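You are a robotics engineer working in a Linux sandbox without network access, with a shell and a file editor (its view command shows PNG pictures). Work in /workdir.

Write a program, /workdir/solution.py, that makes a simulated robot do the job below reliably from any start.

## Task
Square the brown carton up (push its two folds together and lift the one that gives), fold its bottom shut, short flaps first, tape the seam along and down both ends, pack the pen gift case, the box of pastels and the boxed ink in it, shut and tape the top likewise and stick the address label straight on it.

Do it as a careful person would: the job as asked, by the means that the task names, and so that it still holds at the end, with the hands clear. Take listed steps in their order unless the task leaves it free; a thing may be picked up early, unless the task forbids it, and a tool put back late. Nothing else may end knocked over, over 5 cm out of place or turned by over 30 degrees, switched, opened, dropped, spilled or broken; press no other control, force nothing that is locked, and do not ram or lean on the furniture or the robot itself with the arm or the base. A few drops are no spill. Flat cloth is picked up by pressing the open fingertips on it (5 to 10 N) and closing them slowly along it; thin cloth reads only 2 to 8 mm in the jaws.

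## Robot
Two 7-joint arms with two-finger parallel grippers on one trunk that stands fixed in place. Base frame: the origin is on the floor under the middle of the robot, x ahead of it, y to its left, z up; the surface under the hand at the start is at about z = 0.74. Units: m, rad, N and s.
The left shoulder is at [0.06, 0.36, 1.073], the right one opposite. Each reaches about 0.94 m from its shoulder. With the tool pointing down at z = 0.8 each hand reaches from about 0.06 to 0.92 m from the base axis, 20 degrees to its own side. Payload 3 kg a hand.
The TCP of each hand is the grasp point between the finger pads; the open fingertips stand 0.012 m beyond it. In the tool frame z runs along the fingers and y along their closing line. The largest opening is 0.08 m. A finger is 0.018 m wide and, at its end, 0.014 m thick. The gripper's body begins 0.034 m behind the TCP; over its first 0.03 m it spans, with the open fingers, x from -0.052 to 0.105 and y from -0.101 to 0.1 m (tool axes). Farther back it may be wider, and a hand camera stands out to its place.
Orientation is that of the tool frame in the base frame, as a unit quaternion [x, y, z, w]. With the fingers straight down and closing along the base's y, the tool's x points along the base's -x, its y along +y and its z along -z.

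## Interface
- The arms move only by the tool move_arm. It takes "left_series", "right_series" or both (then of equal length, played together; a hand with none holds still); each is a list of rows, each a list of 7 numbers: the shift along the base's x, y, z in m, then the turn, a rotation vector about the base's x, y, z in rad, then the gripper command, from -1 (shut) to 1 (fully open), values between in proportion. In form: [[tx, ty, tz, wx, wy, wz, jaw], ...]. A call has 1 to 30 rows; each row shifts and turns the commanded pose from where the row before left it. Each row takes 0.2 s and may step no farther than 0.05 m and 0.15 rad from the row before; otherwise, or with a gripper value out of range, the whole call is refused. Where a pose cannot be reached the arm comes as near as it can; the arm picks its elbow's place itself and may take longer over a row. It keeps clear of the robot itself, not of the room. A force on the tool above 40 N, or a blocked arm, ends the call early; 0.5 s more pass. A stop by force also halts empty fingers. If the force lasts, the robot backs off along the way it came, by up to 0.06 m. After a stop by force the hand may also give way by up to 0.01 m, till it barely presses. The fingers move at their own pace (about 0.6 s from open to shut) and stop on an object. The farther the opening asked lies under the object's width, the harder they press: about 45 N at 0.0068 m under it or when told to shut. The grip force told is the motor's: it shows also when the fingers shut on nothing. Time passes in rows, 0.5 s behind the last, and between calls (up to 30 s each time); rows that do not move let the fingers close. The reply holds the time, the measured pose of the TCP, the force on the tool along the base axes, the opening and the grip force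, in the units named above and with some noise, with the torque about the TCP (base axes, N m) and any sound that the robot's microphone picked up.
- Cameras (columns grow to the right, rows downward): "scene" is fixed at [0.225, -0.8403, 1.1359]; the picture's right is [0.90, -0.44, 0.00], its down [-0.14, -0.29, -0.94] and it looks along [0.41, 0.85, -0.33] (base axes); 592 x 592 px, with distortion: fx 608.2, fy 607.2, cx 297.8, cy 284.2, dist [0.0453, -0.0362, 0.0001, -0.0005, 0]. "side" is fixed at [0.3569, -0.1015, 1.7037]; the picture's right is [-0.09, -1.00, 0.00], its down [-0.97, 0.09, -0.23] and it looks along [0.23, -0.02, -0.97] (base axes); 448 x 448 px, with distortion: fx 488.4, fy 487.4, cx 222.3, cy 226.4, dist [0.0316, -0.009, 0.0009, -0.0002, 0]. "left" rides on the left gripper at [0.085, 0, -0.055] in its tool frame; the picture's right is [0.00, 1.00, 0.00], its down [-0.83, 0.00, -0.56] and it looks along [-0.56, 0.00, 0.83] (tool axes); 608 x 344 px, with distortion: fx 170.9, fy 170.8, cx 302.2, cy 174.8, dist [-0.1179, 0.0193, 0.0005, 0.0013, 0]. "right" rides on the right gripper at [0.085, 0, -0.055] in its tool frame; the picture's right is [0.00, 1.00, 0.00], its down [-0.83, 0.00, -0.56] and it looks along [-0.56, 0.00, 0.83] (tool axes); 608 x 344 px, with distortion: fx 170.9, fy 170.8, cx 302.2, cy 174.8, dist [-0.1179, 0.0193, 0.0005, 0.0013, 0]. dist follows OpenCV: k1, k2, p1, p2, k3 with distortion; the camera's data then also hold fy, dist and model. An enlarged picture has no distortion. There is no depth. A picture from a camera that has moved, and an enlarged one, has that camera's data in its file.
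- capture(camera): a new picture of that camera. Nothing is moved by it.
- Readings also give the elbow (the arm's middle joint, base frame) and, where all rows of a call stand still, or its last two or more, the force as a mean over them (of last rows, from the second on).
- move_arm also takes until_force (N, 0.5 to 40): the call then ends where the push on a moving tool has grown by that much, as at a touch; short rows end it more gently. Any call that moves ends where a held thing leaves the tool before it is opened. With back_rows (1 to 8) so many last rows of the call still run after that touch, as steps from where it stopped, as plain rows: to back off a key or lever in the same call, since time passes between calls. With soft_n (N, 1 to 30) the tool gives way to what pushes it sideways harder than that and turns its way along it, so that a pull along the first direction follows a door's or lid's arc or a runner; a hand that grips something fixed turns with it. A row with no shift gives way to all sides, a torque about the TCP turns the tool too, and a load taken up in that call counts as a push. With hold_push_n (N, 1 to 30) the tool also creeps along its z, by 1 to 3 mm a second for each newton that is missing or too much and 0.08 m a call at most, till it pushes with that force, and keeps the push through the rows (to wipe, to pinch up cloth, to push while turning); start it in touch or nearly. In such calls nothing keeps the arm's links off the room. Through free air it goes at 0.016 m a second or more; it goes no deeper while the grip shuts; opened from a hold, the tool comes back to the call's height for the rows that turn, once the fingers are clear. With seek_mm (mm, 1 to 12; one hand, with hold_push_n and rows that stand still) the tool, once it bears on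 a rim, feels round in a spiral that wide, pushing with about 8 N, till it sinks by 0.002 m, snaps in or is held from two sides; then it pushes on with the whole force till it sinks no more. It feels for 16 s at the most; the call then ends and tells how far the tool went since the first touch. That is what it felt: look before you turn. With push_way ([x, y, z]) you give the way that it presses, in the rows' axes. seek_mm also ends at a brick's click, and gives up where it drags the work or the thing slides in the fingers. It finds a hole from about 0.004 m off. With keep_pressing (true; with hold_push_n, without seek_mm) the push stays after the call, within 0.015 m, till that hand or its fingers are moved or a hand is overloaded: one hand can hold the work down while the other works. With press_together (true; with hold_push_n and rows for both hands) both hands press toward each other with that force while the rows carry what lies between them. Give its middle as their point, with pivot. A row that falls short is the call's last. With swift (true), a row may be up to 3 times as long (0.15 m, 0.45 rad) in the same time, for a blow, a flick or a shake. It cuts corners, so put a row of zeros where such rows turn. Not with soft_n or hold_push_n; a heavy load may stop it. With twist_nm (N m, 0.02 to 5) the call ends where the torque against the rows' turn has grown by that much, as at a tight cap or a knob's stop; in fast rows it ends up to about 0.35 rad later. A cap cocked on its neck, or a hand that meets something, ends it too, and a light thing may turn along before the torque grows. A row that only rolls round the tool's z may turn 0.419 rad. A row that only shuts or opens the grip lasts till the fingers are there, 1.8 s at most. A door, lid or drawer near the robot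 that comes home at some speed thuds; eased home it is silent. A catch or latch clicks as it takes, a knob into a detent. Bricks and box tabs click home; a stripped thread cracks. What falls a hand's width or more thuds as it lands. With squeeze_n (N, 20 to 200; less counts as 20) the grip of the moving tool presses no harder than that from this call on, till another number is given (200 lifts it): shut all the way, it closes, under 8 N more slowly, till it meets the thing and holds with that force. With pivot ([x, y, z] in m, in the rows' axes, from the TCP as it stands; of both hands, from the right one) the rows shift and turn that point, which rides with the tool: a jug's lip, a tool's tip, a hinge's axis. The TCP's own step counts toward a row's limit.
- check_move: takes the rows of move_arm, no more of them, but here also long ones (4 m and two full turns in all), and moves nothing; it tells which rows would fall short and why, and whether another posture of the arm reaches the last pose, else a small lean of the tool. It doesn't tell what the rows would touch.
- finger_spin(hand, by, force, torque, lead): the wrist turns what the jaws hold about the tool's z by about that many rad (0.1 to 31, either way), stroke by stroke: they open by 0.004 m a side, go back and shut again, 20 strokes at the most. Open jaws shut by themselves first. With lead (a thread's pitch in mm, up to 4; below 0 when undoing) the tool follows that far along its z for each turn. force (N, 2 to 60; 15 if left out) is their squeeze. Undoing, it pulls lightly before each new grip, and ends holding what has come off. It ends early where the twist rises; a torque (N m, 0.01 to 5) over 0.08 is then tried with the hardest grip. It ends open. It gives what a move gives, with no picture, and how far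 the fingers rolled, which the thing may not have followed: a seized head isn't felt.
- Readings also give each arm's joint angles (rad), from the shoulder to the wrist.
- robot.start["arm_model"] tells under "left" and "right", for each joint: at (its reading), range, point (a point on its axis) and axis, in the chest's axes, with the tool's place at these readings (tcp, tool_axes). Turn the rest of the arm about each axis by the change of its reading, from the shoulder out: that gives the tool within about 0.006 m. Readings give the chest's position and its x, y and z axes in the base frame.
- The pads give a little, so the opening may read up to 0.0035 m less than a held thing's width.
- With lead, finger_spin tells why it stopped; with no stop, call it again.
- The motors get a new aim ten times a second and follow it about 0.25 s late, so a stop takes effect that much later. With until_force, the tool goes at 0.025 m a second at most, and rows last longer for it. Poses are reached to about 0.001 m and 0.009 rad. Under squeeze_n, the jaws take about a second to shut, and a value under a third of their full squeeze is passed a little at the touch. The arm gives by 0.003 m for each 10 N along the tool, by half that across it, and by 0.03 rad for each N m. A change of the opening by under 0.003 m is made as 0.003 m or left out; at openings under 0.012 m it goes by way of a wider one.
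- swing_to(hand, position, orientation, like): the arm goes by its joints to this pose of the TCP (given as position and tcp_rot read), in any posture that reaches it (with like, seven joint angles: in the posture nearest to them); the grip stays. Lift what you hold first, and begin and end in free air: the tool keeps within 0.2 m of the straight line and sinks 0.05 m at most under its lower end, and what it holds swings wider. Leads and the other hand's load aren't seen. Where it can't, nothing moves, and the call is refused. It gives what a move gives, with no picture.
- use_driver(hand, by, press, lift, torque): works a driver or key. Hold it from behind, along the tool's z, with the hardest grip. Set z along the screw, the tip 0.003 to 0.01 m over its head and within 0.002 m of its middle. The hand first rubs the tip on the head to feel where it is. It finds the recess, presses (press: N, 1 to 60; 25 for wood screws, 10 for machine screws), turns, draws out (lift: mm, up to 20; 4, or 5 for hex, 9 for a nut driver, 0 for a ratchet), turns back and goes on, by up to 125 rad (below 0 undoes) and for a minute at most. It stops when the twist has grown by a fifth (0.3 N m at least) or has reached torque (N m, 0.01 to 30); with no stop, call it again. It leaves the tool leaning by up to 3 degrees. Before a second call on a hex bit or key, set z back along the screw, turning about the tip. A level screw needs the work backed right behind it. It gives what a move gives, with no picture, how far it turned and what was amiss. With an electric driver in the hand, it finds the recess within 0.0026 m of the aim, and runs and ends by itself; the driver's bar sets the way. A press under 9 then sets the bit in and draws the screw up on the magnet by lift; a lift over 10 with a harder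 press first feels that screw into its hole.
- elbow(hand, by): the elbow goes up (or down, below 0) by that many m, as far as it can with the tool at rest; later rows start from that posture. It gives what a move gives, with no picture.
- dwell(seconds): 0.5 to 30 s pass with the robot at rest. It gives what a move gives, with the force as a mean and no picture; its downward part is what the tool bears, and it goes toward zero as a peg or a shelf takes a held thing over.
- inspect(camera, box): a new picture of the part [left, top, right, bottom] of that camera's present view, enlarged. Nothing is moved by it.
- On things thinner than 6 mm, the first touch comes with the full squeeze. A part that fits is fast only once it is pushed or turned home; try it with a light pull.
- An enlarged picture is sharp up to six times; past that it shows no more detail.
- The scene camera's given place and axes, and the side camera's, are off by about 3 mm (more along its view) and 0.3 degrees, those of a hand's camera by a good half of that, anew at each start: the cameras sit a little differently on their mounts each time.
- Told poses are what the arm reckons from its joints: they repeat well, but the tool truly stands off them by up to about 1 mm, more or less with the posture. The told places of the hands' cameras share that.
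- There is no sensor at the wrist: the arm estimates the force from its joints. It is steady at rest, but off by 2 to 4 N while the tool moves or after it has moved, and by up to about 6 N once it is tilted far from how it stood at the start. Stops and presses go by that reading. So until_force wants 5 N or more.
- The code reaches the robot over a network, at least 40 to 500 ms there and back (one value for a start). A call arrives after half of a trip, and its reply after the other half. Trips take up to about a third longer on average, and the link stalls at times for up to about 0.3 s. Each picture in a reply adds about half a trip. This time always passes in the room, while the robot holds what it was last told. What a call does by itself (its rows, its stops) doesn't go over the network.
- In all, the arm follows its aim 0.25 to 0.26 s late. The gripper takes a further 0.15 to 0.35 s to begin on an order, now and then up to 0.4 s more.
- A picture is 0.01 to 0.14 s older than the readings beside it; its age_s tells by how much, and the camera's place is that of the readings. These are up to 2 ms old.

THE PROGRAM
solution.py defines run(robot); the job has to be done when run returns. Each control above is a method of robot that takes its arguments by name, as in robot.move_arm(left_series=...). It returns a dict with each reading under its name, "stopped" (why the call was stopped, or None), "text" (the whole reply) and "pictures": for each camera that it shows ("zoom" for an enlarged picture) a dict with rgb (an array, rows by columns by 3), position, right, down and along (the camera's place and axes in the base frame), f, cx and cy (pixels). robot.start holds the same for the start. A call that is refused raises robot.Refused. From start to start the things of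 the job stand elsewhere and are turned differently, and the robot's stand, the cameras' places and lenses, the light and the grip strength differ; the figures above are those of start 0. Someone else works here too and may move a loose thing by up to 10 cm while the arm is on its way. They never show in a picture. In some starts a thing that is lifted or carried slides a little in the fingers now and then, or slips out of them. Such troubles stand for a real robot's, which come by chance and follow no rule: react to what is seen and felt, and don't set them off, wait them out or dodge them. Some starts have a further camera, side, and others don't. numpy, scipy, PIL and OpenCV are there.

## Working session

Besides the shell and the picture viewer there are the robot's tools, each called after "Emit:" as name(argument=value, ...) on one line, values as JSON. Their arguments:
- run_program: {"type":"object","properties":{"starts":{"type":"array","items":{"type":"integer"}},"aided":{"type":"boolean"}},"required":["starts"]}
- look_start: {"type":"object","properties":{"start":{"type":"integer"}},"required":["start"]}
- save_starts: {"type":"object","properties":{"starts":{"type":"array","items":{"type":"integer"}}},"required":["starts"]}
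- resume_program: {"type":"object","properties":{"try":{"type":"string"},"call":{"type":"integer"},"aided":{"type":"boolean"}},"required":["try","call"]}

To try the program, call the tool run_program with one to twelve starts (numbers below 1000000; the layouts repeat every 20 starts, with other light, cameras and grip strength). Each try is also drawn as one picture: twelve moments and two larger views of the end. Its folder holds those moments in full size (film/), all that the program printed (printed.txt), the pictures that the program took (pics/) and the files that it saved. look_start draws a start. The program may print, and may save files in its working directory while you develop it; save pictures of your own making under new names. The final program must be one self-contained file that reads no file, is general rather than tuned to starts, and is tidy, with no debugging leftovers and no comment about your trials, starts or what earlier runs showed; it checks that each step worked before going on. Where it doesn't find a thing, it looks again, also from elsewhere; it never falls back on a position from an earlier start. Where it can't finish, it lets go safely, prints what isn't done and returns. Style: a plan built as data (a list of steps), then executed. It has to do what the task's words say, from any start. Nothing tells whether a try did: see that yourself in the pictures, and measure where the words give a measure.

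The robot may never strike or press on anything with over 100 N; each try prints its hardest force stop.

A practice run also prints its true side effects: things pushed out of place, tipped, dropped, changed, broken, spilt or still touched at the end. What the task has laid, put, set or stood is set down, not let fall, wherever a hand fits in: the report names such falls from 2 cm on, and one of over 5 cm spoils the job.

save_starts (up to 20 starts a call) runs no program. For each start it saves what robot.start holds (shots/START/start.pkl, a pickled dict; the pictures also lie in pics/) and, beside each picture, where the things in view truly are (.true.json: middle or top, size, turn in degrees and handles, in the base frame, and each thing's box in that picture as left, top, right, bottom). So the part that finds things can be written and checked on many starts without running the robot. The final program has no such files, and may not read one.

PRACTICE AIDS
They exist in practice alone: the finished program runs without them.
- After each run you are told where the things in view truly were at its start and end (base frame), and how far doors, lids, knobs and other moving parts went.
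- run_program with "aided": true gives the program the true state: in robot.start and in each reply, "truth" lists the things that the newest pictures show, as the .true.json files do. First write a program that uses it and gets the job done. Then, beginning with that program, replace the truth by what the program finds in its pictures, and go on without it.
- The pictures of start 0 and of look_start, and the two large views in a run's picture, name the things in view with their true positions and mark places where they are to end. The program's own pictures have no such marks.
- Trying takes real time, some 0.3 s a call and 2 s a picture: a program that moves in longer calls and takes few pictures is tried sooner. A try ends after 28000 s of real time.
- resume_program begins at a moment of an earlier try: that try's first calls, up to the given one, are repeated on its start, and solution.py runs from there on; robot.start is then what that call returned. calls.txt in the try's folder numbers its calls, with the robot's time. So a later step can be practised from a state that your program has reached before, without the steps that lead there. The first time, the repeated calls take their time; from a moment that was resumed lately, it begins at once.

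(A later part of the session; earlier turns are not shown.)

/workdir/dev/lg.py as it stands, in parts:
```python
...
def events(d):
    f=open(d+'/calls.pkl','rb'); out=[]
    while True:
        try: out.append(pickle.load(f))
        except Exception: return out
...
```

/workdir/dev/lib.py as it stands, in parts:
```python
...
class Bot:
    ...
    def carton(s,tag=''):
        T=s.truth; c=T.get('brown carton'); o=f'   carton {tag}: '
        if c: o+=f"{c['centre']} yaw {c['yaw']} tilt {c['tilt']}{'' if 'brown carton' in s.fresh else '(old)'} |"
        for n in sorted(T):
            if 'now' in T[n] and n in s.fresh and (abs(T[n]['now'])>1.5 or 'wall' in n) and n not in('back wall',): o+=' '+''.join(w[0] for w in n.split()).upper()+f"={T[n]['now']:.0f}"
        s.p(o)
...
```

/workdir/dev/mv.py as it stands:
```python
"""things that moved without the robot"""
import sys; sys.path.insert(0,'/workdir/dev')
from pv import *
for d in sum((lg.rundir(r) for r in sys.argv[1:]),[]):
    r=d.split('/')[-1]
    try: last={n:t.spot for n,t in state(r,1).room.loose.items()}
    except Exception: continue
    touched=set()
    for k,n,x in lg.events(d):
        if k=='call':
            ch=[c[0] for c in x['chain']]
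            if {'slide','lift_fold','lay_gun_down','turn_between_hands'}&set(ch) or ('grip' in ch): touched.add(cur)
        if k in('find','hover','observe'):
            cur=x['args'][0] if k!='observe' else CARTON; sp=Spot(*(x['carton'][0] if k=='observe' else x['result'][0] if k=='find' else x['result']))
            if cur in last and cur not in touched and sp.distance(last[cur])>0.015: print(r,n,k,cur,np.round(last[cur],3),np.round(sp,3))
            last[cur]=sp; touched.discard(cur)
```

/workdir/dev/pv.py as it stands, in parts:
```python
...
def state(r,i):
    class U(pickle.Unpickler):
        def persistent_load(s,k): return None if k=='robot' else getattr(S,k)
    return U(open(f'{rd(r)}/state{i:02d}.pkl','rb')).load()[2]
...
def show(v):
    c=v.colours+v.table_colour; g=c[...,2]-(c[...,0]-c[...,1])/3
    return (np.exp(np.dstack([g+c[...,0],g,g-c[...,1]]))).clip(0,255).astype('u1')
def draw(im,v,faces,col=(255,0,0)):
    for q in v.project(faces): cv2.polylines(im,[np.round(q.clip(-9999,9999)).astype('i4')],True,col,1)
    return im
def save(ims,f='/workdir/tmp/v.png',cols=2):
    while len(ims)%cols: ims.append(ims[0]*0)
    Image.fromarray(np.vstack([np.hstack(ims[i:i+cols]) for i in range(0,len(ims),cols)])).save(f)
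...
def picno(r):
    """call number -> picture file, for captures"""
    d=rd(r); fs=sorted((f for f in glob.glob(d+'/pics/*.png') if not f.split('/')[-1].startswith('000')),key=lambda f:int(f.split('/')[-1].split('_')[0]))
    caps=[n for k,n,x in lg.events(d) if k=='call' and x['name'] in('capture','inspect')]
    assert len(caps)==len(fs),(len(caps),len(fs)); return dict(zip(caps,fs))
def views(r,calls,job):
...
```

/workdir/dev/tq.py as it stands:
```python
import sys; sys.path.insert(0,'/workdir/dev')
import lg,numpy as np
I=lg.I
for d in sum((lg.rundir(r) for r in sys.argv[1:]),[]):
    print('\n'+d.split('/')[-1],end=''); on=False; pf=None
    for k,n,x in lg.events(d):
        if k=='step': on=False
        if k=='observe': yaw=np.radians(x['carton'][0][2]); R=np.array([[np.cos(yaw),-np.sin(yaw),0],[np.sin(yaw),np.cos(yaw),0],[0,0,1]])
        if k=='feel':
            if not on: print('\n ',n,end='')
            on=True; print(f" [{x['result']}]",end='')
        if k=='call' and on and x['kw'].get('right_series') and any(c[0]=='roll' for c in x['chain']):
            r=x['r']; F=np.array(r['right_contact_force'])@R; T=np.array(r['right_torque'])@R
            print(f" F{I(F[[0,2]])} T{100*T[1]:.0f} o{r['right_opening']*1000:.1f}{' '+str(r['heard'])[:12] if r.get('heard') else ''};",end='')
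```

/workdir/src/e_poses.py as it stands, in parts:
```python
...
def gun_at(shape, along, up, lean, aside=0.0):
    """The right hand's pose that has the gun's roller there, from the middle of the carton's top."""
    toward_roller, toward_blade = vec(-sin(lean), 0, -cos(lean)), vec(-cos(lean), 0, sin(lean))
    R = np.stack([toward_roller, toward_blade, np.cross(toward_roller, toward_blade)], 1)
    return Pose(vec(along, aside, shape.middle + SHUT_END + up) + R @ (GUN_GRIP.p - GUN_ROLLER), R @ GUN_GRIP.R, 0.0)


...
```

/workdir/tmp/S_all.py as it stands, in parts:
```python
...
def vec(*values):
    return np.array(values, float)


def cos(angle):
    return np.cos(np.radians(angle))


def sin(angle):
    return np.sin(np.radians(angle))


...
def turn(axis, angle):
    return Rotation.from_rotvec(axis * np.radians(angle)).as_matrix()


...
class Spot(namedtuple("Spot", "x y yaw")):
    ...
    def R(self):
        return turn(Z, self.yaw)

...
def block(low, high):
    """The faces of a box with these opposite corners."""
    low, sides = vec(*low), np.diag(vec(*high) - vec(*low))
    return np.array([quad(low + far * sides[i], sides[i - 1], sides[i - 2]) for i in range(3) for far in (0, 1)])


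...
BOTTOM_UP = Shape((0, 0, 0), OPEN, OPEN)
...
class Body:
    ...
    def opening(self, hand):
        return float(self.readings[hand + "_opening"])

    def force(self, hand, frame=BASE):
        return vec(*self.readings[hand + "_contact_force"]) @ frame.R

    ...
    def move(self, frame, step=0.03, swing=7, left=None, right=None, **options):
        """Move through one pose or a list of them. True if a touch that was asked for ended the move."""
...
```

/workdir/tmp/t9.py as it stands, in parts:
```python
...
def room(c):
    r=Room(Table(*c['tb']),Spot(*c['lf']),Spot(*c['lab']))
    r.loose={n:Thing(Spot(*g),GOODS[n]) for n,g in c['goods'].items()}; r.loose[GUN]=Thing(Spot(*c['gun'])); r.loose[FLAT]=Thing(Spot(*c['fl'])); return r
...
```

View /workdir/tmp/v.png

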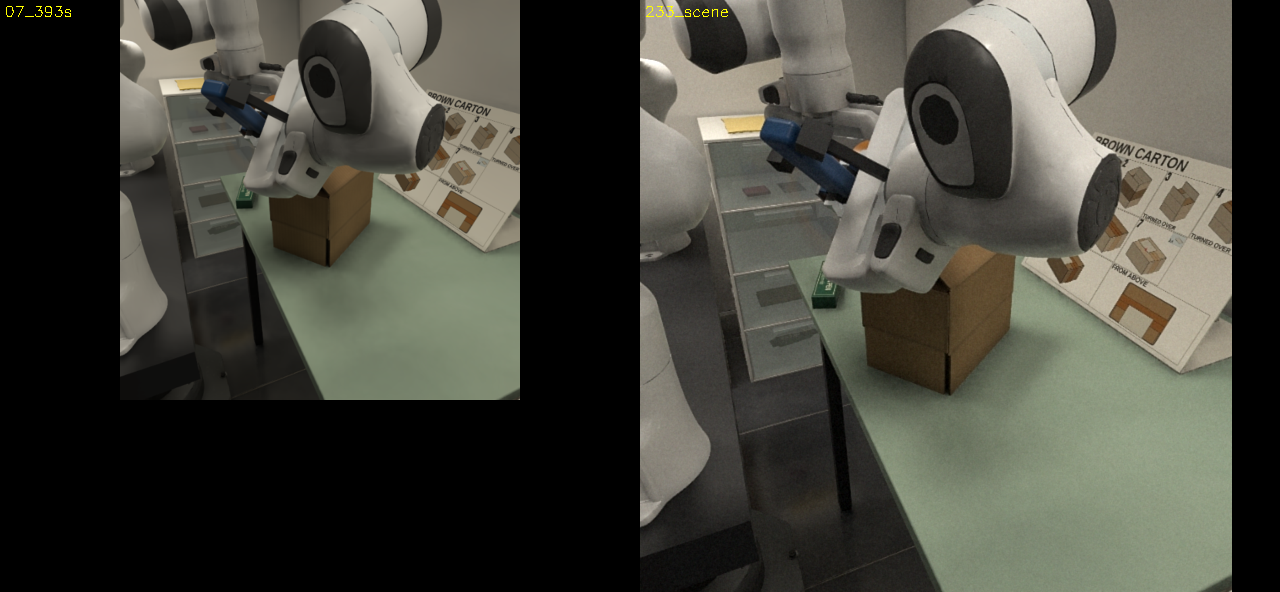

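```bash
cd /workdir && python - <<'E'
import sys; sys.path.insert(0,'dev')
import lg,numpy as np
for r,a in (('114_start24',157),('114_start25',166),('114_start28',201),('114_start39',169)):
    print(r)
    for k,n,x in lg.events('runs/'+r):
        if k=='observe': yaw=np.radians(x['carton'][0][2]); R=np.array([[np.cos(yaw),-np.sin(yaw),0],[np.sin(yaw),np.cos(yaw),0],[0,0,1]])
        if k=='call' and a<=n<a+14 and 'right_torque' in x['r']:
            q=x['r']; print(f" {n}{x['chain'][1][0][:5]} F{lg.I((np.array(q['right_contact_force'])@R)[[0,2]])} T{100*(np.array(q['right_torque'])@R)[1]:.0f} o{q['right_opening']*1000:.1f} {q.get('heard') or ''};",end='')
    print()
E
python dev/tq.py 10 | cut -c1-260 | head -40
```

```text
114_start24
 157feel F-1,-5 T-18 o22.1 ; 158feel F-2,-5 T-0 o22.1 ; 159feel F-5,-5 T37 o22.1 ; 160feel F-5,-5 T43 o22.3 ; 161feel F-5,-5 T50 o22.3 ; 162feel F-5,-6 T49 o22.8 ; 163feel F-6,-5 T46 o23.0 ; 164feel F-5,-4 T49 o23.0 ; 165feel F-6,-4 T53 o23.5 ; 167back_ F-2,-4 T1 o22.3 ; 168rise F0,-4 T-27 o22.1 ; 169trave F0,-4 T-16 o22.1 ; 170roll F0,-4 T-14 o22.1 ;
114_start25
 166feel F-1,-1 T-11 o21.8 ; 167feel F-3,-1 T15 o21.8 ; 168feel F-5,0 T28 o21.8 ; 169feel F-5,0 T65 o22.2 ; 170feel F-6,0 T62 o22.6 ; 171feel F-7,0 T47 o22.6 ; 172feel F-6,0 T66 o22.9 ; 173feel F-6,0 T58 o23.3 ; 174feel F-6,-1 T56 o23.3 ; 176back_ F-3,-1 T9 o22.2 ; 177rise F-2,-1 T-17 o21.8 ; 178trave F-1,0 T-2 o21.8 ; 179roll F-3,-1 T-25 o21.8 ;
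114_start28
 201feel F-3,-5 T-24 o21.9 ; 202feel F-5,-6 T-7 o21.9 ; 203feel F-6,-6 T28 o21.9 ; 204feel F-7,-6 T41 o22.2 ; 205feel F-7,-6 T50 o22.2 ; 206feel F-8,-6 T51 o22.5 ; 207feel F-7,-6 T49 o22.8 ; 208feel F-7,-6 T57 o23.1 ; 209feel F-6,-5 T66 o23.4 ; 211back_ F-3,-5 T3 o22.5 ; 212rise F-1,-5 T-17 o21.9 ; 213trave F-2,-6 T-31 o21.9 ; 214roll F-3,-5 T-18 o21.9 ;
114_start39
 169feel F1,-5 T23 o22.0 ; 170feel F-1,-4 T48 o22.0 ; 171feel F-2,-4 T63 o22.1 ; 172feel F-3,-5 T55 o22.4 ; 173feel F-3,-4 T63 o22.6 ; 174feel F-3,-4 T65 o22.9 ; 175feel F-2,-4 T58 o23.2 ; 176feel F-3,-5 T69 o23.4 ; 177feel F-2,-5 T73 o23.8 ; 179back_ F1,-5 T14 o22.8 ; 180rise F1,-6 T-3 o22.0 ; 181trave F2,-4 T-6 o22.0 ; 182roll F1,-4 T-9 o22.0 ;

100_start15
  178 [-108.0] F-2,-6 T-10 o22.1 rip, rip; [10] F-2,1 T-36 o22.1; F-3,0 T5 o22.1 rip, rip, ri; F-3,-1 T54 o22.1 rip; F-2,-6 T-33 o22.1; [118] F5,-5 T-87 o22.1 rip, rip; F-2,-6 T-11 o22.1;
101_start15
102_start15
  179 [-105.5] F-2,-6 T-5 o22.1 rip, rip; [10] F-3,-2 T-13 o22.1; F-3,-1 T11 o22.1 rip, rip, ri; F-3,0 T52 o21.9 rip, rip; F-2,-6 T-17 o22.1; [116] F7,-5 T-92 o22.1 rip, rip; F0,-8 T-24 o22.1; F2,-7 T-48 o22.1 snap; F-1,-6 T-26 o22.1; F-2,-7 T-6 o22.1;
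103_start15
104_start15
105_start15
106_start15
107_start15
108_start15Traceback (most recent call last):
  File "/workdir/dev/tq.py", line 6, in <module>
    for k,n,x in lg.events(d):
                 ~~~~~~~~~^^^
  File "/workdir/dev/lg.py", line 7, in events
    f=open(d+'/calls.pkl','rb'); out=[]
FileNotFoundError: [Errno 2] No such file or directory: '/workdir/runs/108_start15/calls.pkl'
```

```bash
cd /workdir && python dev/lg.py 115_start39 170 181 | cut -c1-150; cat > tmp/e3.py <<'E'
def exp(job):
    body, frame, shape = job.body, job.carton.spot, BOTTOM_UP
    def gun(along, up, lean, aside=0): return gun_at(shape, along / 1000, up / 1000, lean, aside / 1000)
    def roll(*places, step=0.004, swing=3.4):
        body.heard = ''
        body.move(frame, step, swing, right=[gun(*p) for p in places])
        F = body.force('right', frame); T = vec(*body.readings['right_torque']) @ frame.R
        print(places[-1], f"F{F[0]:.1f},{F[2]:.1f} T{100*T[1]:.0f} o{1000*body.opening('right'):.1f} L{body.force('left')[2]:.0f}", body.heard)
        return 'rip' in body.heard
    roll((-125, -50, -8))
    for wall in (-110, -106, -102, -98, -92):
        roll((wall, -50, -8))
        if any([roll((wall, up, -8)) for up in (-40, -30, -20)]): break
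        roll((-128, -20, -8), (-128, -50, -8))
    for up in (-10, 0): roll((wall, up, -8))
E
dev/go from=115_start39:7 exp=tmp/e3.py at=179
```

```text
== /workdir/runs/115_start39
170 [318] take_gun:1440<tape |R 645,-680,868 F-1,0,-6 o22.0/20
171 [322] take_gun:1441<tape |R 449,-680,1080 F0,0,-5 o22.0/20
172 [324] travel:558<tape |L 406,-83,1080 F1,1,0
173 [331] tape:1488 |R 640,-232,1177 F0,-2,-5 o22.0/20
174 [334] tape:1488 |R 670,-154,1023 F-2,-1,-4 o22.0/20
175 [337] reach_under:528<tape |L 444,-215,1034 F2,0,0 SHORT l row 6 (row 6: the arm would meet the other arm; short by 0.018 m and 0
176 [339] reach_under:530<tape elbow |R 670,-155,1023 F-1,-1,-5 o22.0/20
177 [341] reach_under:528<tape |L 464,-283,976 F0,1,1
178 [344] tape:1490 |L 464,-283,925 F1,-1,9
179 [345] tape:1491 |L 465,-284,922 F0,1,21
180 [346] feel:1459<tape |L 465,-284,922 F1,0,21 |R 661,-159,1024 F0,-1,-4 o22.0/20
181 [347] feel:1459<tape |L 465,-284,922 F1,0,21 |R 660,-160,1025 F0,-1,-4 o22.0/20
resume 115_start39 call 160 (7, 'tape the bottom')
```

Emit:
resume_program(try="115_start39", call=179)

```text
start 39: the program ran to its end; ended at 392 s after 27 calls; force stops 0; side effects: parcel back bottom is still touched; parcel front bottom is still touched; parcel gun is still touched; picture: runs/116_start39/film.png
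truly, at the start (base frame, m): brown carton middle [0.582, -0.252, 0.742], turned -124.0 degrees; pen gift case middle [0.419, 0.047, 0.753], turned 96.0 degrees; brown carton inside top [0.547, -0.228, 0.813], turned -124.0 degrees; box of pastels middle [0.516, 0.018, 0.752], turned 66.0 degrees; boxed ink middle [0.653, -0.064, 0.766], turned 116.0 degrees; address label middle [0.658, 0.081, 0.815], turned -89.0 degrees; label feeder middle [0.684, 0.081, 0.777], turned -89.0 degrees; brown carton back wall middle [0.504, -0.368, 0.751], turned to 178.0 degrees (shut 90.0, open 0.0); brown carton back bottom flap middle [0.435, -0.321, 0.751], turned to 0.0 degrees (shut 90.0, open 0.0); brown carton right bottom flap middle [0.418, -0.352, 0.744], turned to -0.0 degrees (shut 90.0, open 0.0); brown carton back top flap middle [0.574, -0.415, 0.751], turned to 0.0 degrees (shut 90.0, open 0.0); brown carton left bottom flap middle [0.536, -0.178, 0.748], turned to 0.0 degrees (shut 90.0, open 0.0); brown carton front bottom flap middle [0.513, -0.205, 0.742], turned to 0.0 degrees (shut 90.0, open 0.0); brown carton left wall middle [0.602, -0.223, 0.748], turned to 2.0 degrees (shut 90.0, open 0.0); brown carton front top flap middle [0.652, -0.299, 0.742], turned to 0.0 degrees (shut 90.0, open 0.0); blue tape gun middle [0.565, -0.566, 0.769], turned 23.0 degrees
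truly, at the end (base frame, m): brown carton middle [0.462, -0.2, 0.859], turned -148.0 degrees; pen gift case middle [0.427, 0.073, 0.753], turned 97.0 degrees; brown carton inside top [0.5, -0.261, 0.901], turned -148.0 degrees; box of pastels middle [0.52, 0.057, 0.752], turned 66.0 degrees; boxed ink middle [0.653, -0.064, 0.766], turned 116.0 degrees; address label middle [0.658, 0.081, 0.815], turned -89.0 degrees; brown carton right bottom flap middle [0.439, -0.301, 0.903], turned to 90.1 degrees (shut 90.0, open 0.0); brown carton back bottom flap middle [0.516, -0.294, 0.907], turned to 90.2 degrees (shut 90.0, open 0.0); brown carton front bottom flap middle [0.481, -0.23, 0.907], turned to 90.3 degrees (shut 90.0, open 0.0); blue tape gun middle [0.644, -0.166, 1.035], turned 147.0 degrees; brown carton back wall middle [0.535, -0.324, 0.859], turned to 91.9 degrees (shut 90.0, open 0.0); brown carton left bottom flap middle [0.558, -0.223, 0.903], turned to 90.0 degrees (shut 90.0, open 0.0); brown carton right top flap middle [0.408, -0.319, 0.779], turned to 0.0 degrees (shut 90.0, open 0.0); brown carton left wall middle [0.589, -0.205, 0.859], turned to 88.1 degrees (shut 90.0, open 0.0); brown carton back top flap middle [0.534, -0.323, 0.775], turned to 1.3 degrees (shut 90.0, open 0.0); brown carton front top flap middle [0.462, -0.2, 0.775], turned to 0.4 degrees (shut 90.0, open 0.0)
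truly, parts that move: brown carton back wall turns from 90 (shut) to 0 (open) degrees: 178 at the start, 45 to 178 on the way, 91.9 at the end; brown carton back bottom flap turns from 90 (shut) to 0 (open) degrees: 0 at the start, 0 to 90.3 on the way, 90.2 at the end; brown carton right bottom flap turns from 90 (shut) to 0 (open) degrees: -0 at the start, -0 to 159.4 on the way, 90.1 at the end; brown carton back top flap turns from 90 (shut) to 0 (open) degrees: 0 at the start, 0 to 1.6 on the way, 1.3 at the end; brown carton left bottom flap turns from 90 (shut) to 0 (open) degrees: 0 at the start, 0 to 157.4 on the way, 90 at the end; brown carton front bottom flap turns from 90 (shut) to 0 (open) degrees: 0 at the start, 0 to 90.3 on the way, 90.3 at the end; brown carton left wall turns from 90 (shut) to 0 (open) degrees: 2 at the start, 2 to 135 on the way, 88.1 at the end; brown carton front top flap turns from 90 (shut) to 0 (open) degrees: 0 at the start, 0 to 1.2 on the way, 0.4 at the end
(-125, -50, -8) F0.1,-4.9 T-11 o22.0 L19 
(-110, -50, -8) F-1.8,-4.8 T31 o22.0 L19 
(-110, -40, -8) F-0.4,-6.0 T39 o22.0 L19 
(-110, -30, -8) F0.0,-5.9 T31 o22.0 L19 
(-110, -20, -8) F-0.9,-5.8 T38 o22.0 L19 
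(-128, -50, -8) F1.3,-4.6 T-6 o22.0 L19 
(-106, -50, -8) F-2.3,-4.4 T57 o22.1 L19 
(-106, -40, -8) F-0.9,-5.9 T51 o22.2 L19 
(-106, -30, -8) F-1.4,-5.9 T55 o22.2 L19 
(-106, -20, -8) F-0.6,-5.2 T58 o22.2 L19 
(-128, -50, -8) F2.5,-4.7 T-6 o22.0 L19 
(-102, -50, -8) F-4.0,-3.6 T43 o22.4 L19 
(-102, -40, -8) F-2.1,-5.1 T43 o22.6 L19 
(-102, -30, -8) F-1.7,-5.3 T58 o22.6 L19 
(-102, -20, -8) F-1.5,-5.3 T58 o22.6 L19 
(-128, -50, -8) F2.1,-3.7 T1 o22.0 L19 
(-98, -50, -8) F-3.6,-3.9 T69 o22.9 L19 
(-98, -40, -8) F-2.7,-5.0 T55 o22.9 L19 
(-98, -30, -8) F-2.3,-5.7 T72 o23.0 L19 
(-98, -20, -8) F-1.6,-5.7 T58 o23.0 L19 
(-128, -50, -8) F2.7,-3.6 T-1 o22.0 L19 
(-92, -50, -8) F-2.7,-4.8 T76 o23.6 L19 
(-92, -40, -8) F-1.7,-6.4 T67 o23.6 L19 
(-92, -30, -8) F-1.2,-5.5 T65 o23.6 L19 
(-92, -20, -8) F-1.6,-5.9 T68 o23.8 L18 rip
(-92, -10, -8) F-1.3,-5.8 T60 o23.8 L19 
(-92, 0, -8) F-1.3,-6.0 T58 o23.8 L19
```

```bash
cd /workdir && cat > tmp/ex.py <<'E'
def tools(job, shape):
    body, frame = job.body, job.carton.spot
    def gun(along, up, lean, twist=0):
        pose = gun_at(shape, along / 1000, up / 1000, lean)
        return pose._replace(R=turn(Y, -twist) @ pose.R)
    def roll(*places, step=0.004, swing=3.4, still=0):
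        body.heard = ''
        body.move(frame, step, swing, right=[gun(*p) for p in places + places[-1:] * still])
        F = body.force('right', frame); T = vec(*body.readings['right_torque']) @ frame.R; L = body.force('left', frame)
        print(places[-1], f"F{F[0]:.1f},{F[2]:.1f} T{100*T[1]:.0f} o{1000*body.opening('right'):.1f} L{L[0]:.1f},{L[2]:.0f}", body.heard)
        return 'rip' in body.heard
    return body, frame, gun, roll
E
cat tmp/ex.py - > tmp/e3.py <<'E'
def exp(job):
    body, frame, gun, roll = tools(job, BOTTOM_UP)
    roll((-125, -50, -8), still=8)
    for twist in (3, 6, 9, 12, 16, 20, 25):
        roll((-115, -50, -8), (-115, -50, -8, twist), still=8)
        if roll((-115, -10, -8, twist), still=8): break
        roll((-115, -10, -8), (-125, -10, -8), (-125, -50, -8), still=8)
    for twist in (10, 15, 20, 25, 30): roll((-115, -10, -8, twist), still=8)
    roll((-115, -10, -8, 2)); roll((-115, 8, -8, 2), (-112, 24, -8), (-95, 32, -5))
    for up in range(30, 9, -2): 
        roll((-95, up, -5))
        if body.force('right')[2] > 2: break
E
dev/go from=115_start28:7 exp=tmp/e3.py at=177
```

```text
resume 115_start28 call 158 (7, 'tape the bottom')
```

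Emit:
resume_program(try="115_start28", call=177)

```text
start 28: the program ran to its end; ended at 409 s after 16 calls; force stops 0; side effects: parcel back bottom is still touched; parcel front bottom is still touched; parcel gun is still touched; picture: runs/117_start28/film.png
truly, at the start (base frame, m): pen gift case middle [0.364, -0.022, 0.753], turned -94.0 degrees; brown carton inside top [0.428, -0.268, 0.813], turned -46.0 degrees; box of pastels middle [0.491, 0.041, 0.752], turned 95.0 degrees; boxed ink middle [0.459, -0.058, 0.766], turned 24.0 degrees; address label middle [0.612, 0.059, 0.815], turned -87.0 degrees; label feeder middle [0.638, 0.061, 0.777], turned -87.0 degrees; brown carton back bottom flap middle [0.496, -0.397, 0.751], turned to 0.0 degrees (shut 90.0, open 0.0); brown carton right bottom flap middle [0.523, -0.42, 0.744], turned to -0.0 degrees (shut 90.0, open 0.0); brown carton front bottom flap middle [0.398, -0.297, 0.742], turned to 0.0 degrees (shut 90.0, open 0.0); brown carton left bottom flap middle [0.376, -0.269, 0.748], turned to 0.0 degrees (shut 90.0, open 0.0); brown carton back wall middle [0.556, -0.339, 0.751], turned to 178.0 degrees (shut 90.0, open 0.0); blue tape gun middle [0.539, -0.566, 0.769], turned 12.0 degrees; brown carton left wall middle [0.434, -0.213, 0.748], turned to 2.0 degrees (shut 90.0, open 0.0); brown carton left top flap middle [0.491, -0.158, 0.748], turned to 0.0 degrees (shut 90.0, open 0.0); brown carton back top flap middle [0.616, -0.28, 0.751], turned to 0.0 degrees (shut 90.0, open 0.0); brown carton front top flap middle [0.518, -0.18, 0.742], turned to 0.0 degrees (shut 90.0, open 0.0)
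truly, at the end (base frame, m): brown carton middle [0.442, -0.218, 0.859], turned -145.0 degrees; pen gift case middle [0.365, -0.008, 0.753], turned -111.0 degrees; brown carton inside top [0.483, -0.277, 0.901], turned -145.0 degrees; box of pastels middle [0.493, 0.039, 0.752], turned 69.0 degrees; boxed ink middle [0.621, -0.058, 0.766], turned 24.0 degrees; address label middle [0.612, 0.059, 0.815], turned -87.0 degrees; brown carton right bottom flap middle [0.425, -0.318, 0.903], turned to 90.3 degrees (shut 90.0, open 0.0); brown carton front bottom flap middle [0.462, -0.247, 0.907], turned to 90.4 degrees (shut 90.0, open 0.0); brown carton back bottom flap middle [0.504, -0.306, 0.907], turned to 90.4 degrees (shut 90.0, open 0.0); blue tape gun middle [0.614, -0.18, 1.056], turned -145.0 degrees; brown carton right wall middle [0.396, -0.338, 0.859], turned to 89.9 degrees (shut 90.0, open 0.0); brown carton back wall middle [0.524, -0.335, 0.859], turned to 90.1 degrees (shut 90.0, open 0.0); brown carton left bottom flap middle [0.541, -0.236, 0.903], turned to 90.2 degrees (shut 90.0, open 0.0); brown carton right top flap middle [0.396, -0.338, 0.779], turned to 0.0 degrees (shut 90.0, open 0.0); brown carton left wall middle [0.57, -0.215, 0.859], turned to 89.9 degrees (shut 90.0, open 0.0); brown carton front top flap middle [0.442, -0.218, 0.775], turned to 0.6 degrees (shut 90.0, open 0.0)
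truly, parts that move: brown carton back bottom flap turns from 90 (shut) to 0 (open) degrees: 0 at the start, -0.1 to 90.4 on the way, 90.4 at the end; brown carton right bottom flap turns from 90 (shut) to 0 (open) degrees: -0 at the start, -0 to 164.3 on the way, 90.3 at the end; brown carton front bottom flap turns from 90 (shut) to 0 (open) degrees: 0 at the start, 0 to 90.4 on the way, 90.4 at the end; brown carton left bottom flap turns from 90 (shut) to 0 (open) degrees: 0 at the start, 0 to 152.7 on the way, 90.2 at the end; brown carton back wall turns from 90 (shut) to 0 (open) degrees: 178 at the start, 45 to 178 on the way, 90.1 at the end; brown carton left wall turns from 90 (shut) to 0 (open) degrees: 2 at the start, 2 to 135 on the way, 89.9 at the end; brown carton left top flap turns from 90 (shut) to 0 (open) degrees: 0 at the start, 0 to 0 on the way, 0 at the end; brown carton back top flap turns from 90 (shut) to 0 (open) degrees: 0 at the start, 0 to 1.5 on the way, 1.1 at the end
(-125, -50, -8) F-2.5,-5.5 T-22 o21.9 L-0.4,18 
(-115, -50, -8, 3) F-5.5,-5.5 T37 o22.5 L-0.4,17 
(-115, -10, -8, 3) F-5.8,-4.9 T42 o22.5 L-0.1,18 
(-125, -50, -8) F-0.4,-4.4 T-18 o21.9 L-0.3,18 
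(-115, -50, -8, 6) F-5.5,-4.9 T53 o23.1 L-0.1,18 
(-115, -10, -8, 6) F-6.7,-7.7 T57 o23.4 L0.1,18 rip
(-115, -10, -8, 10) F-6.2,-5.8 T56 o24.9 L0.5,18 rip
(-115, -10, -8, 15) F-8.2,-6.7 T61 o27.0 L0.2,18 
(-115, -10, -8, 20) F-7.6,-5.2 T84 o28.8 L0.6,18 
(-115, -10, -8, 25) F-7.3,-5.4 T92 o31.5 L0.6,18 
(-115, -10, -8, 30) F-9.2,-6.0 T120 o33.9 L1.5,18 rip
(-115, -10, -8, 2) F-3.8,-6.6 T-5 o22.5 L0.9,18 
(-95, 32, -5) F-3.1,-6.2 T-26 o21.9 L0.4,18 
(-95, 30, -5) F-2.9,-5.9 T-22 o21.9 L0.8,17 
(-95, 28, -5) F-3.8,0.0 T-36 o21.9 L0.6,17 rip
(-95, 26, -5) F-3.4,4.9 T-60 o21.9 L0.6,18
```

```bash
cd /workdir && python - <<'E'
import sys; sys.path.insert(0,'dev')
import lg,numpy as np
for r in ('113_start0','113_start9','114_start33','115_start24'):
    print(r)
    for k,n,x in lg.events('runs/'+r):
        if k=='call' and 'snap' in str(x['r'].get('heard')):
            print(' ',n,[l for l in x['r']['text'].splitlines() if 'snap' in l],len(x['kw']['right_series']))
E
python dev/tq.py 113_start9 114_start33 | cut -c200-700; cat runs/115_start39/printed.txt | cut -c1-100; python dev/lg.py 115_start39 198 232 | cut -c1-140
```

```text
113_start0
  249 ['heard: snap'] 2
  442 ['heard: snap, rip, rip'] 24
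  461 ['heard: snap'] 2
113_start9
  172 ['heard: snap'] 2
  378 ['heard: rip, snap, rip'] 1
  381 ['heard: snap, rip, rip'] 22
  403 ['heard: snap'] 2
114_start33
  204 ['heard: snap'] 2
  421 ['heard: rip, snap, rip'] 1
  423 ['heard: snap, rip, rip'] 23
  445 ['heard: snap'] 2
115_start24
  169 ['heard: snap'] 2
  394 ['heard: rip, snap, rip'] 8
  398 ['heard: snap'] 2


-6 T-0 o22.7; F-2,-6 T-1 o22.7; F-2,-6 T-9 o22.7 snap; F-2,-7 T3 o22.3; F-1,-5 T-4 o22.0;
 o22.3; F-1,-6 T-9 o22.3; F1,-6 T-33 o22.3 snap; F-2,-7 T-2 o22.3; F-2,-6 T-7 o22.0;

o22.1; F2,-3 T-38 o22.1 snap; F1,-3 T-23 o22.1; F2,-4 T3 o22.1;
o22.1; F4,-4 T-39 o22.1 snap; F1,-3 T-22 o22.1; F1,-4 T-6 o22.1;
make room: the pen case did not slide along
tape the bottom: the tape is not cut
tape the bottom: left hand out of reach, approached as far as the arm can: row 1 (row 1: the arm wou
tape the bottom: left hand out of reach, approached as far as the arm can: row 1 (row 1: the arm wou
tape the bottom: left hand out of reach, approached as far as the arm can: row 1 (row 1: the arm wou
tape the bottom: left hand out of reach, approached as far as the arm can: row 1 (row 1: the arm wou
Not done: tape the bottom
== /workdir/runs/115_start39
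198 [384] tape:1505 |L 558,-226,922 F0,-1,23 |R 268,-405,1014 F-2,-2,-4 o22.0/20
199 [385] feel:1459<tape |L 558,-227,922 F0,0,23 |R 267,-405,999 F-1,-3,-4 o22.0/20
200 [386] feel:1459<tape |L 558,-227,922 F0,0,24 |R 270,-404,999 F-5,-5,-4 o22.1/20 heard rip
   200 feel  122
201 [388] tape:1507 |L 558,-227,922 F0,0,23 |R 272,-402,969 F-4,-4,-3 o22.6/20 heard rip
202 [390] tape:1510 |L 558,-227,922 F0,0,23 |R 316,-374,1019 F-1,-4,-4 o22.8/20
203 [392] tape:1510 |L 558,-227,922 F0,0,23 |R 324,-369,1024 F-1,-2,-7 o22.8/21
204 [392] tape:1510 |L 558,-227,922 F0,0,23 |R 332,-364,1030 F-1,-2,-5 o22.8/20
205 [393] tape:1510 |L 558,-227,922 F0,0,23 |R 342,-358,1034 F-2,-2,-5 o22.8/20
206 [394] tape:1510 |L 558,-227,922 F0,-1,23 |R 351,-352,1038 F-1,-2,-5 o22.8/20
## 206 [394] trouble ('tape the bottom', 'the tape is not cut')
208 [396] back_off:1624 |L 563,-222,947 F0,0,0
209 [399] withdraw_gun:1469<back_off |L 406,-81,1066 F2,1,1
210 [403] withdraw_gun:1470<back_off |R 597,-341,1180 F-1,-2,-5 o22.0/20 heard snap
211 [408] lay_gun_down:1446<tape |R 449,-679,1080 F-1,1,-5 o22.0/20
212 [413] lay_gun_down:1447<tape |R 645,-681,780 F-1,0,-2 o22.0/20
213 [415] lay_gun_down:1448<tape |R 646,-681,769 F0,0,-4 o22.0/20 STOP row 7 (right hand): F changed by as much as 
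214 [417] lay_gun_down:1449<tape |R 646,-681,769 F-1,0,-1
215 [418] lay_gun_down:1450<tape |R 646,-680,849 F-1,0,-2
216 [420] rise:540<travel |R 645,-682,1000 F-1,0,-1
217 [422] travel:558<find |L 419,252,1081 F1,0,1 |R 555,-679,1000 F0,-1,-1
   218 find tape gun ((.591,-.682,-.769),None)
219 [424] rise:540<travel |L 419,251,1110 F1,0,1 |R 555,-680,1110 F0,1,-1
220 [429] travel:558<observe |L 500,-101,1109 F0,1,1 |R 500,-421,1110 F0,0,-1
   222 observe True (.503,-.258,211.9) (88.0,(47.9,51.0))
223 [432] travel:558<find |L 419,250,1081 F0,-1,1 |R 560,-682,1000 F-1,1,-1
   224 find tape gun ((.590,-.682,-.723),None)
225 [433] travel:558<travel_alone |L 420,250,1080 F0,0,1 |R 650,-683,1000 F0,-1,-1
226 [435] hover:1217<take_gun |R 650,-682,849 F-1,0,0
   227 hover tape gun (.587,-.683,-.270)
228 [436] take_gun:1436<tape |R 648,-683,809 F-1,0,1
229 [438] take_gun:1437<tape |R 648,-684,769 F0,1,0
230 [440] take_gun:1438<tape |R 648,-683,769 F0,1,-1 o22.0/20
231 [442] take_gun:1439<tape |R 648,-683,789 F0,-1,-4 o22.0/20
232 [444] take_gun:1440<tape |R 648,-683,868 F-1,0,-4 o22.0/20
```

```bash
cd /workdir && python dev/lg.py 115_start39 171 177 -q | cut -c1-260; python dev/lg.py 115_start39 196 199 -q | cut -c1-200; python dev/lg.py 115_start39 233 250 -q | cut -c1-260
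```

```text
== /workdir/runs/115_start39
171 [322] take_gun:1441<tape |R 449,-680,1080 F0,0,-5 o22.0/20 E42,-395,1397 q-0.2,-0.3,-0.5,2.4,0.1,0.8,-0.7
172 [324] travel:558<tape |L 406,-83,1080 F1,1,0 E42,-395,1397 q-0.2,-0.3,-0.5,2.4,0.1,0.8,-0.7
173 [331] tape:1488 |R 640,-232,1177 F0,-2,-5 o22.0/20 E293,-377,1302 q-0.0,0.5,-0.1,1.3,1.1,2.2,1.1
174 [334] tape:1488 |R 670,-154,1023 F-2,-1,-4 o22.0/20 E341,-344,1239 q0.1,0.8,-0.1,1.3,1.1,2.0,1.0
175 [337] reach_under:528<tape |L 444,-215,1034 F2,0,0 SHORT l row 6 (row 6: the arm would meet the other arm; short by 0.018 m and 0 E342,-344,1237 q0.1,0.8,-0.1,1.3,1.1,2.0,1.0
176 [339] reach_under:530<tape elbow |R 670,-155,1023 F-1,-1,-5 o22.0/20 E343,-459,1202 q-0.6,1.0,0.9,1.3,0.5,1.6,1.3
177 [341] reach_under:528<tape |L 464,-283,976 F0,1,1 E343,-459,1202 q-0.6,1.0,0.9,1.3,0.5,1.6,1.3
== /workdir/runs/115_start39
196 [376] tape:1503 |L 557,-225,929 F0,0,1 E-5,-528,1346 q-2.4,0.6,1.8,2.6,0.5,1.7,-0.1 heard rip
197 [378] tape:1504 |L 558,-226,922 F-1,1,24 E-5,-527,1346 q-2.4,0.6,1.8,2.6,0.5,1.7,-0.0
198 [384] tape:1505 |L 558,-226,922 F0,-1,23 |R 268,-405,1014 F-2,-2,-4 o22.0/20 E-41,-550,1319 q-2.5,0.7,1.6,2.7,0.3,1.7,-0.4
199 [385] feel:1459<tape |L 558,-227,922 F0,0,23 |R 267,-405,999 F-1,-3,-4 o22.0/20 E-33,-557,1316 q-2.4,0.7,1.6,2.7,0.2,1.7,-0.4
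== /workdir/runs/115_start39
233 [447] take_gun:1441<tape |R 449,-684,1080 F0,1,-5 o22.0/20 E-23,-486,1363 q-2.7,0.5,2.0,2.3,-0.4,0.9,-0.4
234 [450] travel:558<tape |L 410,-80,1080 F0,1,1 E-23,-486,1363 q-2.7,0.5,2.0,2.3,-0.4,0.9,-0.4
235 [456] tape:1488 |R 642,-229,1177 F-2,-3,-4 o22.0/20 E312,-304,1273 q-2.7,-0.7,2.2,1.3,1.5,2.5,1.0
236 [460] tape:1488 |R 672,-151,1024 F-1,-2,-4 o22.0/20 E345,-264,1200 q-2.6,-1.0,2.3,1.2,1.6,2.3,1.0
237 [461] reach_under:528<tape |L 411,-82,1079 F1,1,1 SHORT l row 1 (row 1: the arm would meet the other arm; short by 0.025 m and 0 E345,-264,1200 q-2.6,-1.0,2.3,1.2,1.6,2.3,1.0
238 [462] reach_under:530<tape elbow |R 672,-151,1024 F-2,-1,-4 o22.0/20 SHORT r row 1 E345,-264,1200 q-2.6,-1.0,2.3,1.2,1.6,2.3,1.0
239 [462] reach_under:528<tape |L 411,-82,1079 F1,1,1 SHORT l row 1 (row 1: the arm would meet the other arm; short by 0.027 m and 0 E345,-264,1200 q-2.6,-1.0,2.3,1.2,1.6,2.3,1.0
240 [463] reach_under:530<tape elbow |R 672,-151,1024 F-2,-1,-4 o22.0/20 SHORT r row 1 E345,-264,1200 q-2.6,-1.0,2.3,1.2,1.6,2.3,1.0
241 [464] reach_under:528<tape |L 411,-82,1079 F1,1,1 SHORT l row 1 (row 1: the arm would meet the other arm; short by 0.027 m and 0 E345,-264,1200 q-2.6,-1.0,2.3,1.2,1.6,2.3,1.0
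242 [465] reach_under:530<tape elbow |R 672,-151,1024 F-2,-1,-4 o22.0/20 SHORT r row 1 E345,-264,1200 q-2.6,-1.0,2.3,1.2,1.6,2.3,1.0
243 [466] reach_under:531<tape |L 411,-82,1079 F1,1,1 SHORT l row 1 (row 1: the arm would meet the other arm; short by 0.027 m and 0 E345,-264,1200 q-2.6,-1.0,2.3,1.2,1.6,2.3,1.0
## 243 [466] trouble ('tape the bottom', 'left hand out of reach, approached as far as the arm can: row 1 (row 1: the arm would meet the other arm; short by 0.027 m and 0.017 rad)')
245 [466] back_off:1624 |L 411,-82,1080 F1,1,1 SHORT l row 1 (row 1: the arm would meet the other arm; short by 0.009 m and 0 E345,-264,1200 q-2.6,-1.0,2.3,1.2,1.6,2.3,1.0
246 [468] back_off:1626 |L 440,-52,1100 F0,0,1 |R 702,-181,1044 F-2,-2,-5 o22.0/20 E365,-304,1176 q-2.8,-1.1,2.3,1.0,1.7,2.3,1.1
247 [470] withdraw_gun:1469<back_off |L 410,-80,1080 F0,1,2 E365,-304,1176 q-2.8,-1.1,2.3,1.0,1.7,2.3,1.1
248 [473] withdraw_gun:1470<back_off |R 600,-339,1181 F-1,-3,-6 o22.0/20 E309,-328,1282 q-2.7,-0.7,2.0,1.4,1.4,2.6,0.8
249 [478] lay_gun_down:1446<tape |R 451,-679,1081 F-1,0,-4 o22.0/20 E183,-265,1360 q-2.0,-0.6,1.1,2.3,0.8,1.1,-1.2
250 [483] lay_gun_down:1447<tape |R 647,-682,781 F-1,0,-2 o22.0/20 E371,-316,1161 q-2.8,-1.2,2.1,1.8,1.5,0.9,-1.3
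```

```bash
cd /workdir && python dev/mv.py 09 10 11 2>&1 | tail -20; python dev/lg.py 115_start23 | cut -c1-190 | head -70
```

```text
114_start22 260 observe carton [ 5.30000e-01 -8.50000e-02  2.09723e+02] [ 5.44000e-01 -7.60000e-02  2.09976e+02]
115_start28 209 observe carton [  0.482  -0.274 216.192] [  0.197   0.286 185.481]
115_start28 249 observe carton [  0.197   0.286 185.481] [  0.5    -0.318 240.891]
== /workdir/runs/115_start23
## 0 [0] step (0, 'look over the table')
1 [1] rise:540<travel |L 576,214,1080 F0,0,-1
2 [3] travel:558<survey |L 420,80,1080 F0,-1,0 |R 419,-420,1080 F-1,-2,0
5 [6] travel:558<<genexpr> |L 479,-54,1080 F0,0,0 |R 480,-454,1080 F-1,1,0
8 [13] travel:558<<genexpr> |L 578,-55,1080 F0,0,1 |R 579,-453,1080 F-2,1,0
## 10 [13] step (1, 'make room')
   10 working_spot  (.477,-.252,220)
   10 squaring_spot  (.432,-.092,-90)
   10 clearing  [('ink', '(.474,.024,93.9)', '(.494,.044,93.9)', 'left', True)]
11 [21] travel:558<find |L 373,25,999 F0,-1,0 |R 420,-561,1079 F0,2,0
   12 find ink ((.480,.024,8.8),(.048,.048,.052))
13 [23] travel:558<travel_alone |L 474,24,999 F-1,-1,-1 |R 420,-560,1080 F-1,1,1
14 [25] hover:1217<make_room |L 474,23,871 F1,1,1
   15 hover ink (.479,.026,98.1)
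16 [26] slide:1255<make_room |L 479,25,837 F0,1,0
17 [29] slide:1256<make_room |L 479,25,792 F0,0,1
18 [33] slide:1259<make_room |L 479,25,792 F0,0,2
## 18 [33] trouble ('make room', 'the fingers shut on nothing')
20 [35] back_off:1622 |L 479,25,792 F0,0,2
21 [37] back_off:1624 |L 479,26,832 F0,-1,0 |R 420,-560,1120 F-2,0,-2
22 [39] rise:540<back_off |L 479,25,1080 F0,-1,-1
   22 working_spot  (.477,-.252,220)
   22 squaring_spot  (.432,-.092,-90)
   22 clearing  [('ink', '(.479,.026,98.1)', '(.499,.026,98.1)', 'left', True)]
23 [42] travel:558<find |L 379,26,1000 F1,0,0 |R 420,-560,1080 F-2,-1,0
   24 find ink ((.549,-.010,.160),(.048,.048,.052))
## 24 [42] trouble ('make room', 'the ink is not where it was')
26 [45] back_off:1624 |L 380,26,1040 F0,0,0 |R 420,-560,1120 F-1,-2,-3
27 [46] rise:540<back_off |L 380,26,1080 F0,0,0
   27 working_spot  (.477,-.252,220)
   27 squaring_spot  (.432,-.092,-90)
   27 clearing  [('ink', '(.549,-.010,.160)', '(.529,-.010,.160)', 'left', True)]
28 [78] travel:558<find |L 449,-10,1000 F-1,0,2 |R 420,-560,1080 F0,0,-1
   29 find ink ((.548,-.010,93.0),(.048,.048,.052))
30 [84] travel:558<travel_alone |L 548,-11,1000 F-1,-1,0 |R 420,-560,1080 F-1,0,-2
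31 [85] hover:1217<make_room |L 548,-12,872 F-1,1,1
   32 hover ink (.549,-.010,.160)
33 [86] slide:1255<make_room |L 548,-12,838 F0,1,1
34 [88] slide:1256<make_room |L 548,-11,828 F1,1,2 STOP row 3 (left hand): F changed by as much as w
## 34 [88] trouble ('make room', "something is in the fingers' way")
36 [90] back_off:1624 |L 548,-10,868 F0,1,-1 |R 420,-560,1120 F-3,-1,-2
37 [92] rise:540<back_off |L 548,-10,1080 F0,0,0
   37 working_spot  (.477,-.252,220)
   37 squaring_spot  (.432,-.092,-90)
   37 clearing  [('ink', '(.548,-.010,93.0)', '(.528,-.010,93.0)', 'left', True)]
38 [127] travel:558<find |L 449,-11,1000 F1,0,0 |R 420,-560,1081 F-1,1,2
   39 find ink ((.548,-.010,92.5),(.048,.048,.052))
40 [129] travel:558<travel_alone |L 548,-9,1000 F0,0,0 |R 420,-560,1080 F-2,1,0
41 [131] hover:1217<make_room |L 548,-9,872 F0,0,-1
   42 hover ink (.547,-.006,100.7)
43 [132] slide:1255<make_room |L 547,-6,838 F0,-1,2
44 [134] slide:1256<make_room |L 547,-6,827 F0,-1,1 STOP row 3 (left hand): F changed by as much as w
## 44 [134] trouble ('make room', "something is in the fingers' way")
46 [136] back_off:1624 |L 547,-6,867 F0,-2,-1 |R 420,-560,1120 F-1,1,-2
47 [138] rise:540<back_off |L 547,-6,1080 F0,0,-1
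   47 working_spot  (.477,-.252,220)
   47 squaring_spot  (.432,-.092,-90)
   47 clearing  [('ink', '(.547,-.006,10.7)', '(.527,-.006,10.7)', 'left', True)]
48 [170] travel:558<find |L 447,-6,1000 F1,-1,1 |R 419,-560,1080 F-3,0,1
   49 find ink ((.547,-.010,180.7),(.048,.048,.052))
50 [176] travel:558<travel_alone |L 548,-6,1000 F-1,0,0 |R 420,-560,1080 F-2,-1,1
51 [177] hover:1217<make_room |L 548,-6,872 F0,0,1
   52 hover ink (.547,-.006,10.7)
53 [179] slide:1255<make_room |L 548,-7,837 F1,0,0
54 [180] slide:1256<make_room |L 549,-6,827 F0,0,1 STOP row 3 (left hand): F changed by as much as w
## 54 [180] trouble ('make room', "something is in the fingers' way")
56 [182] back_off:1624 |L 548,-6,867 F0,0,-2 |R 420,-560,1120 F-3,0,-4
57 [184] rise:540<back_off |L 548,-6,1081 F0,0,0
58 [189] travel:558<stand_clear |L 420,249,1079 F0,0,-1 |R 421,-560,1080 F-1,0,0
```

```bash
cd /workdir && python - <<'E'
import sys; sys.path.insert(0,'dev')
from pv import *
r='115_start23'; job=state(r,1); m=picno(r); print(job.room.label, job.room.table, {n:np.round(t.spot,3) for n,t in job.room.loose.items()})
vs=views(r,(12,15,29,32),job); ims=[]
for v in vs:
    im=show(v)
    for s in job.room.fixed[1:]: draw(im,v,block(-s.half,s.half)@s.R.T+s.middle)
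    ims.append(im[50:400])
save(ims)
E
```

```text
Spot(x=np.float64(0.6034294893542939), y=np.float64(0.020264576974455207), yaw=np.float64(5.663428783104946)) Table(front=np.float64(0.312), left=np.float64(0.208), right=np.float64(-0.692)) {'flat carton': array([  0.529,  -0.253, 250.304]), 'tape gun': array([ 0.545, -0.595, 11.699]), 'pen case': array([3.7800e-01, 4.8000e-02, 7.0039e+01]), 'pastels': array([5.38000e-01, 1.51000e-01, 1.58313e+02]), 'ink': array([4.7400e-01, 2.4000e-02, 9.3941e+01])}
```

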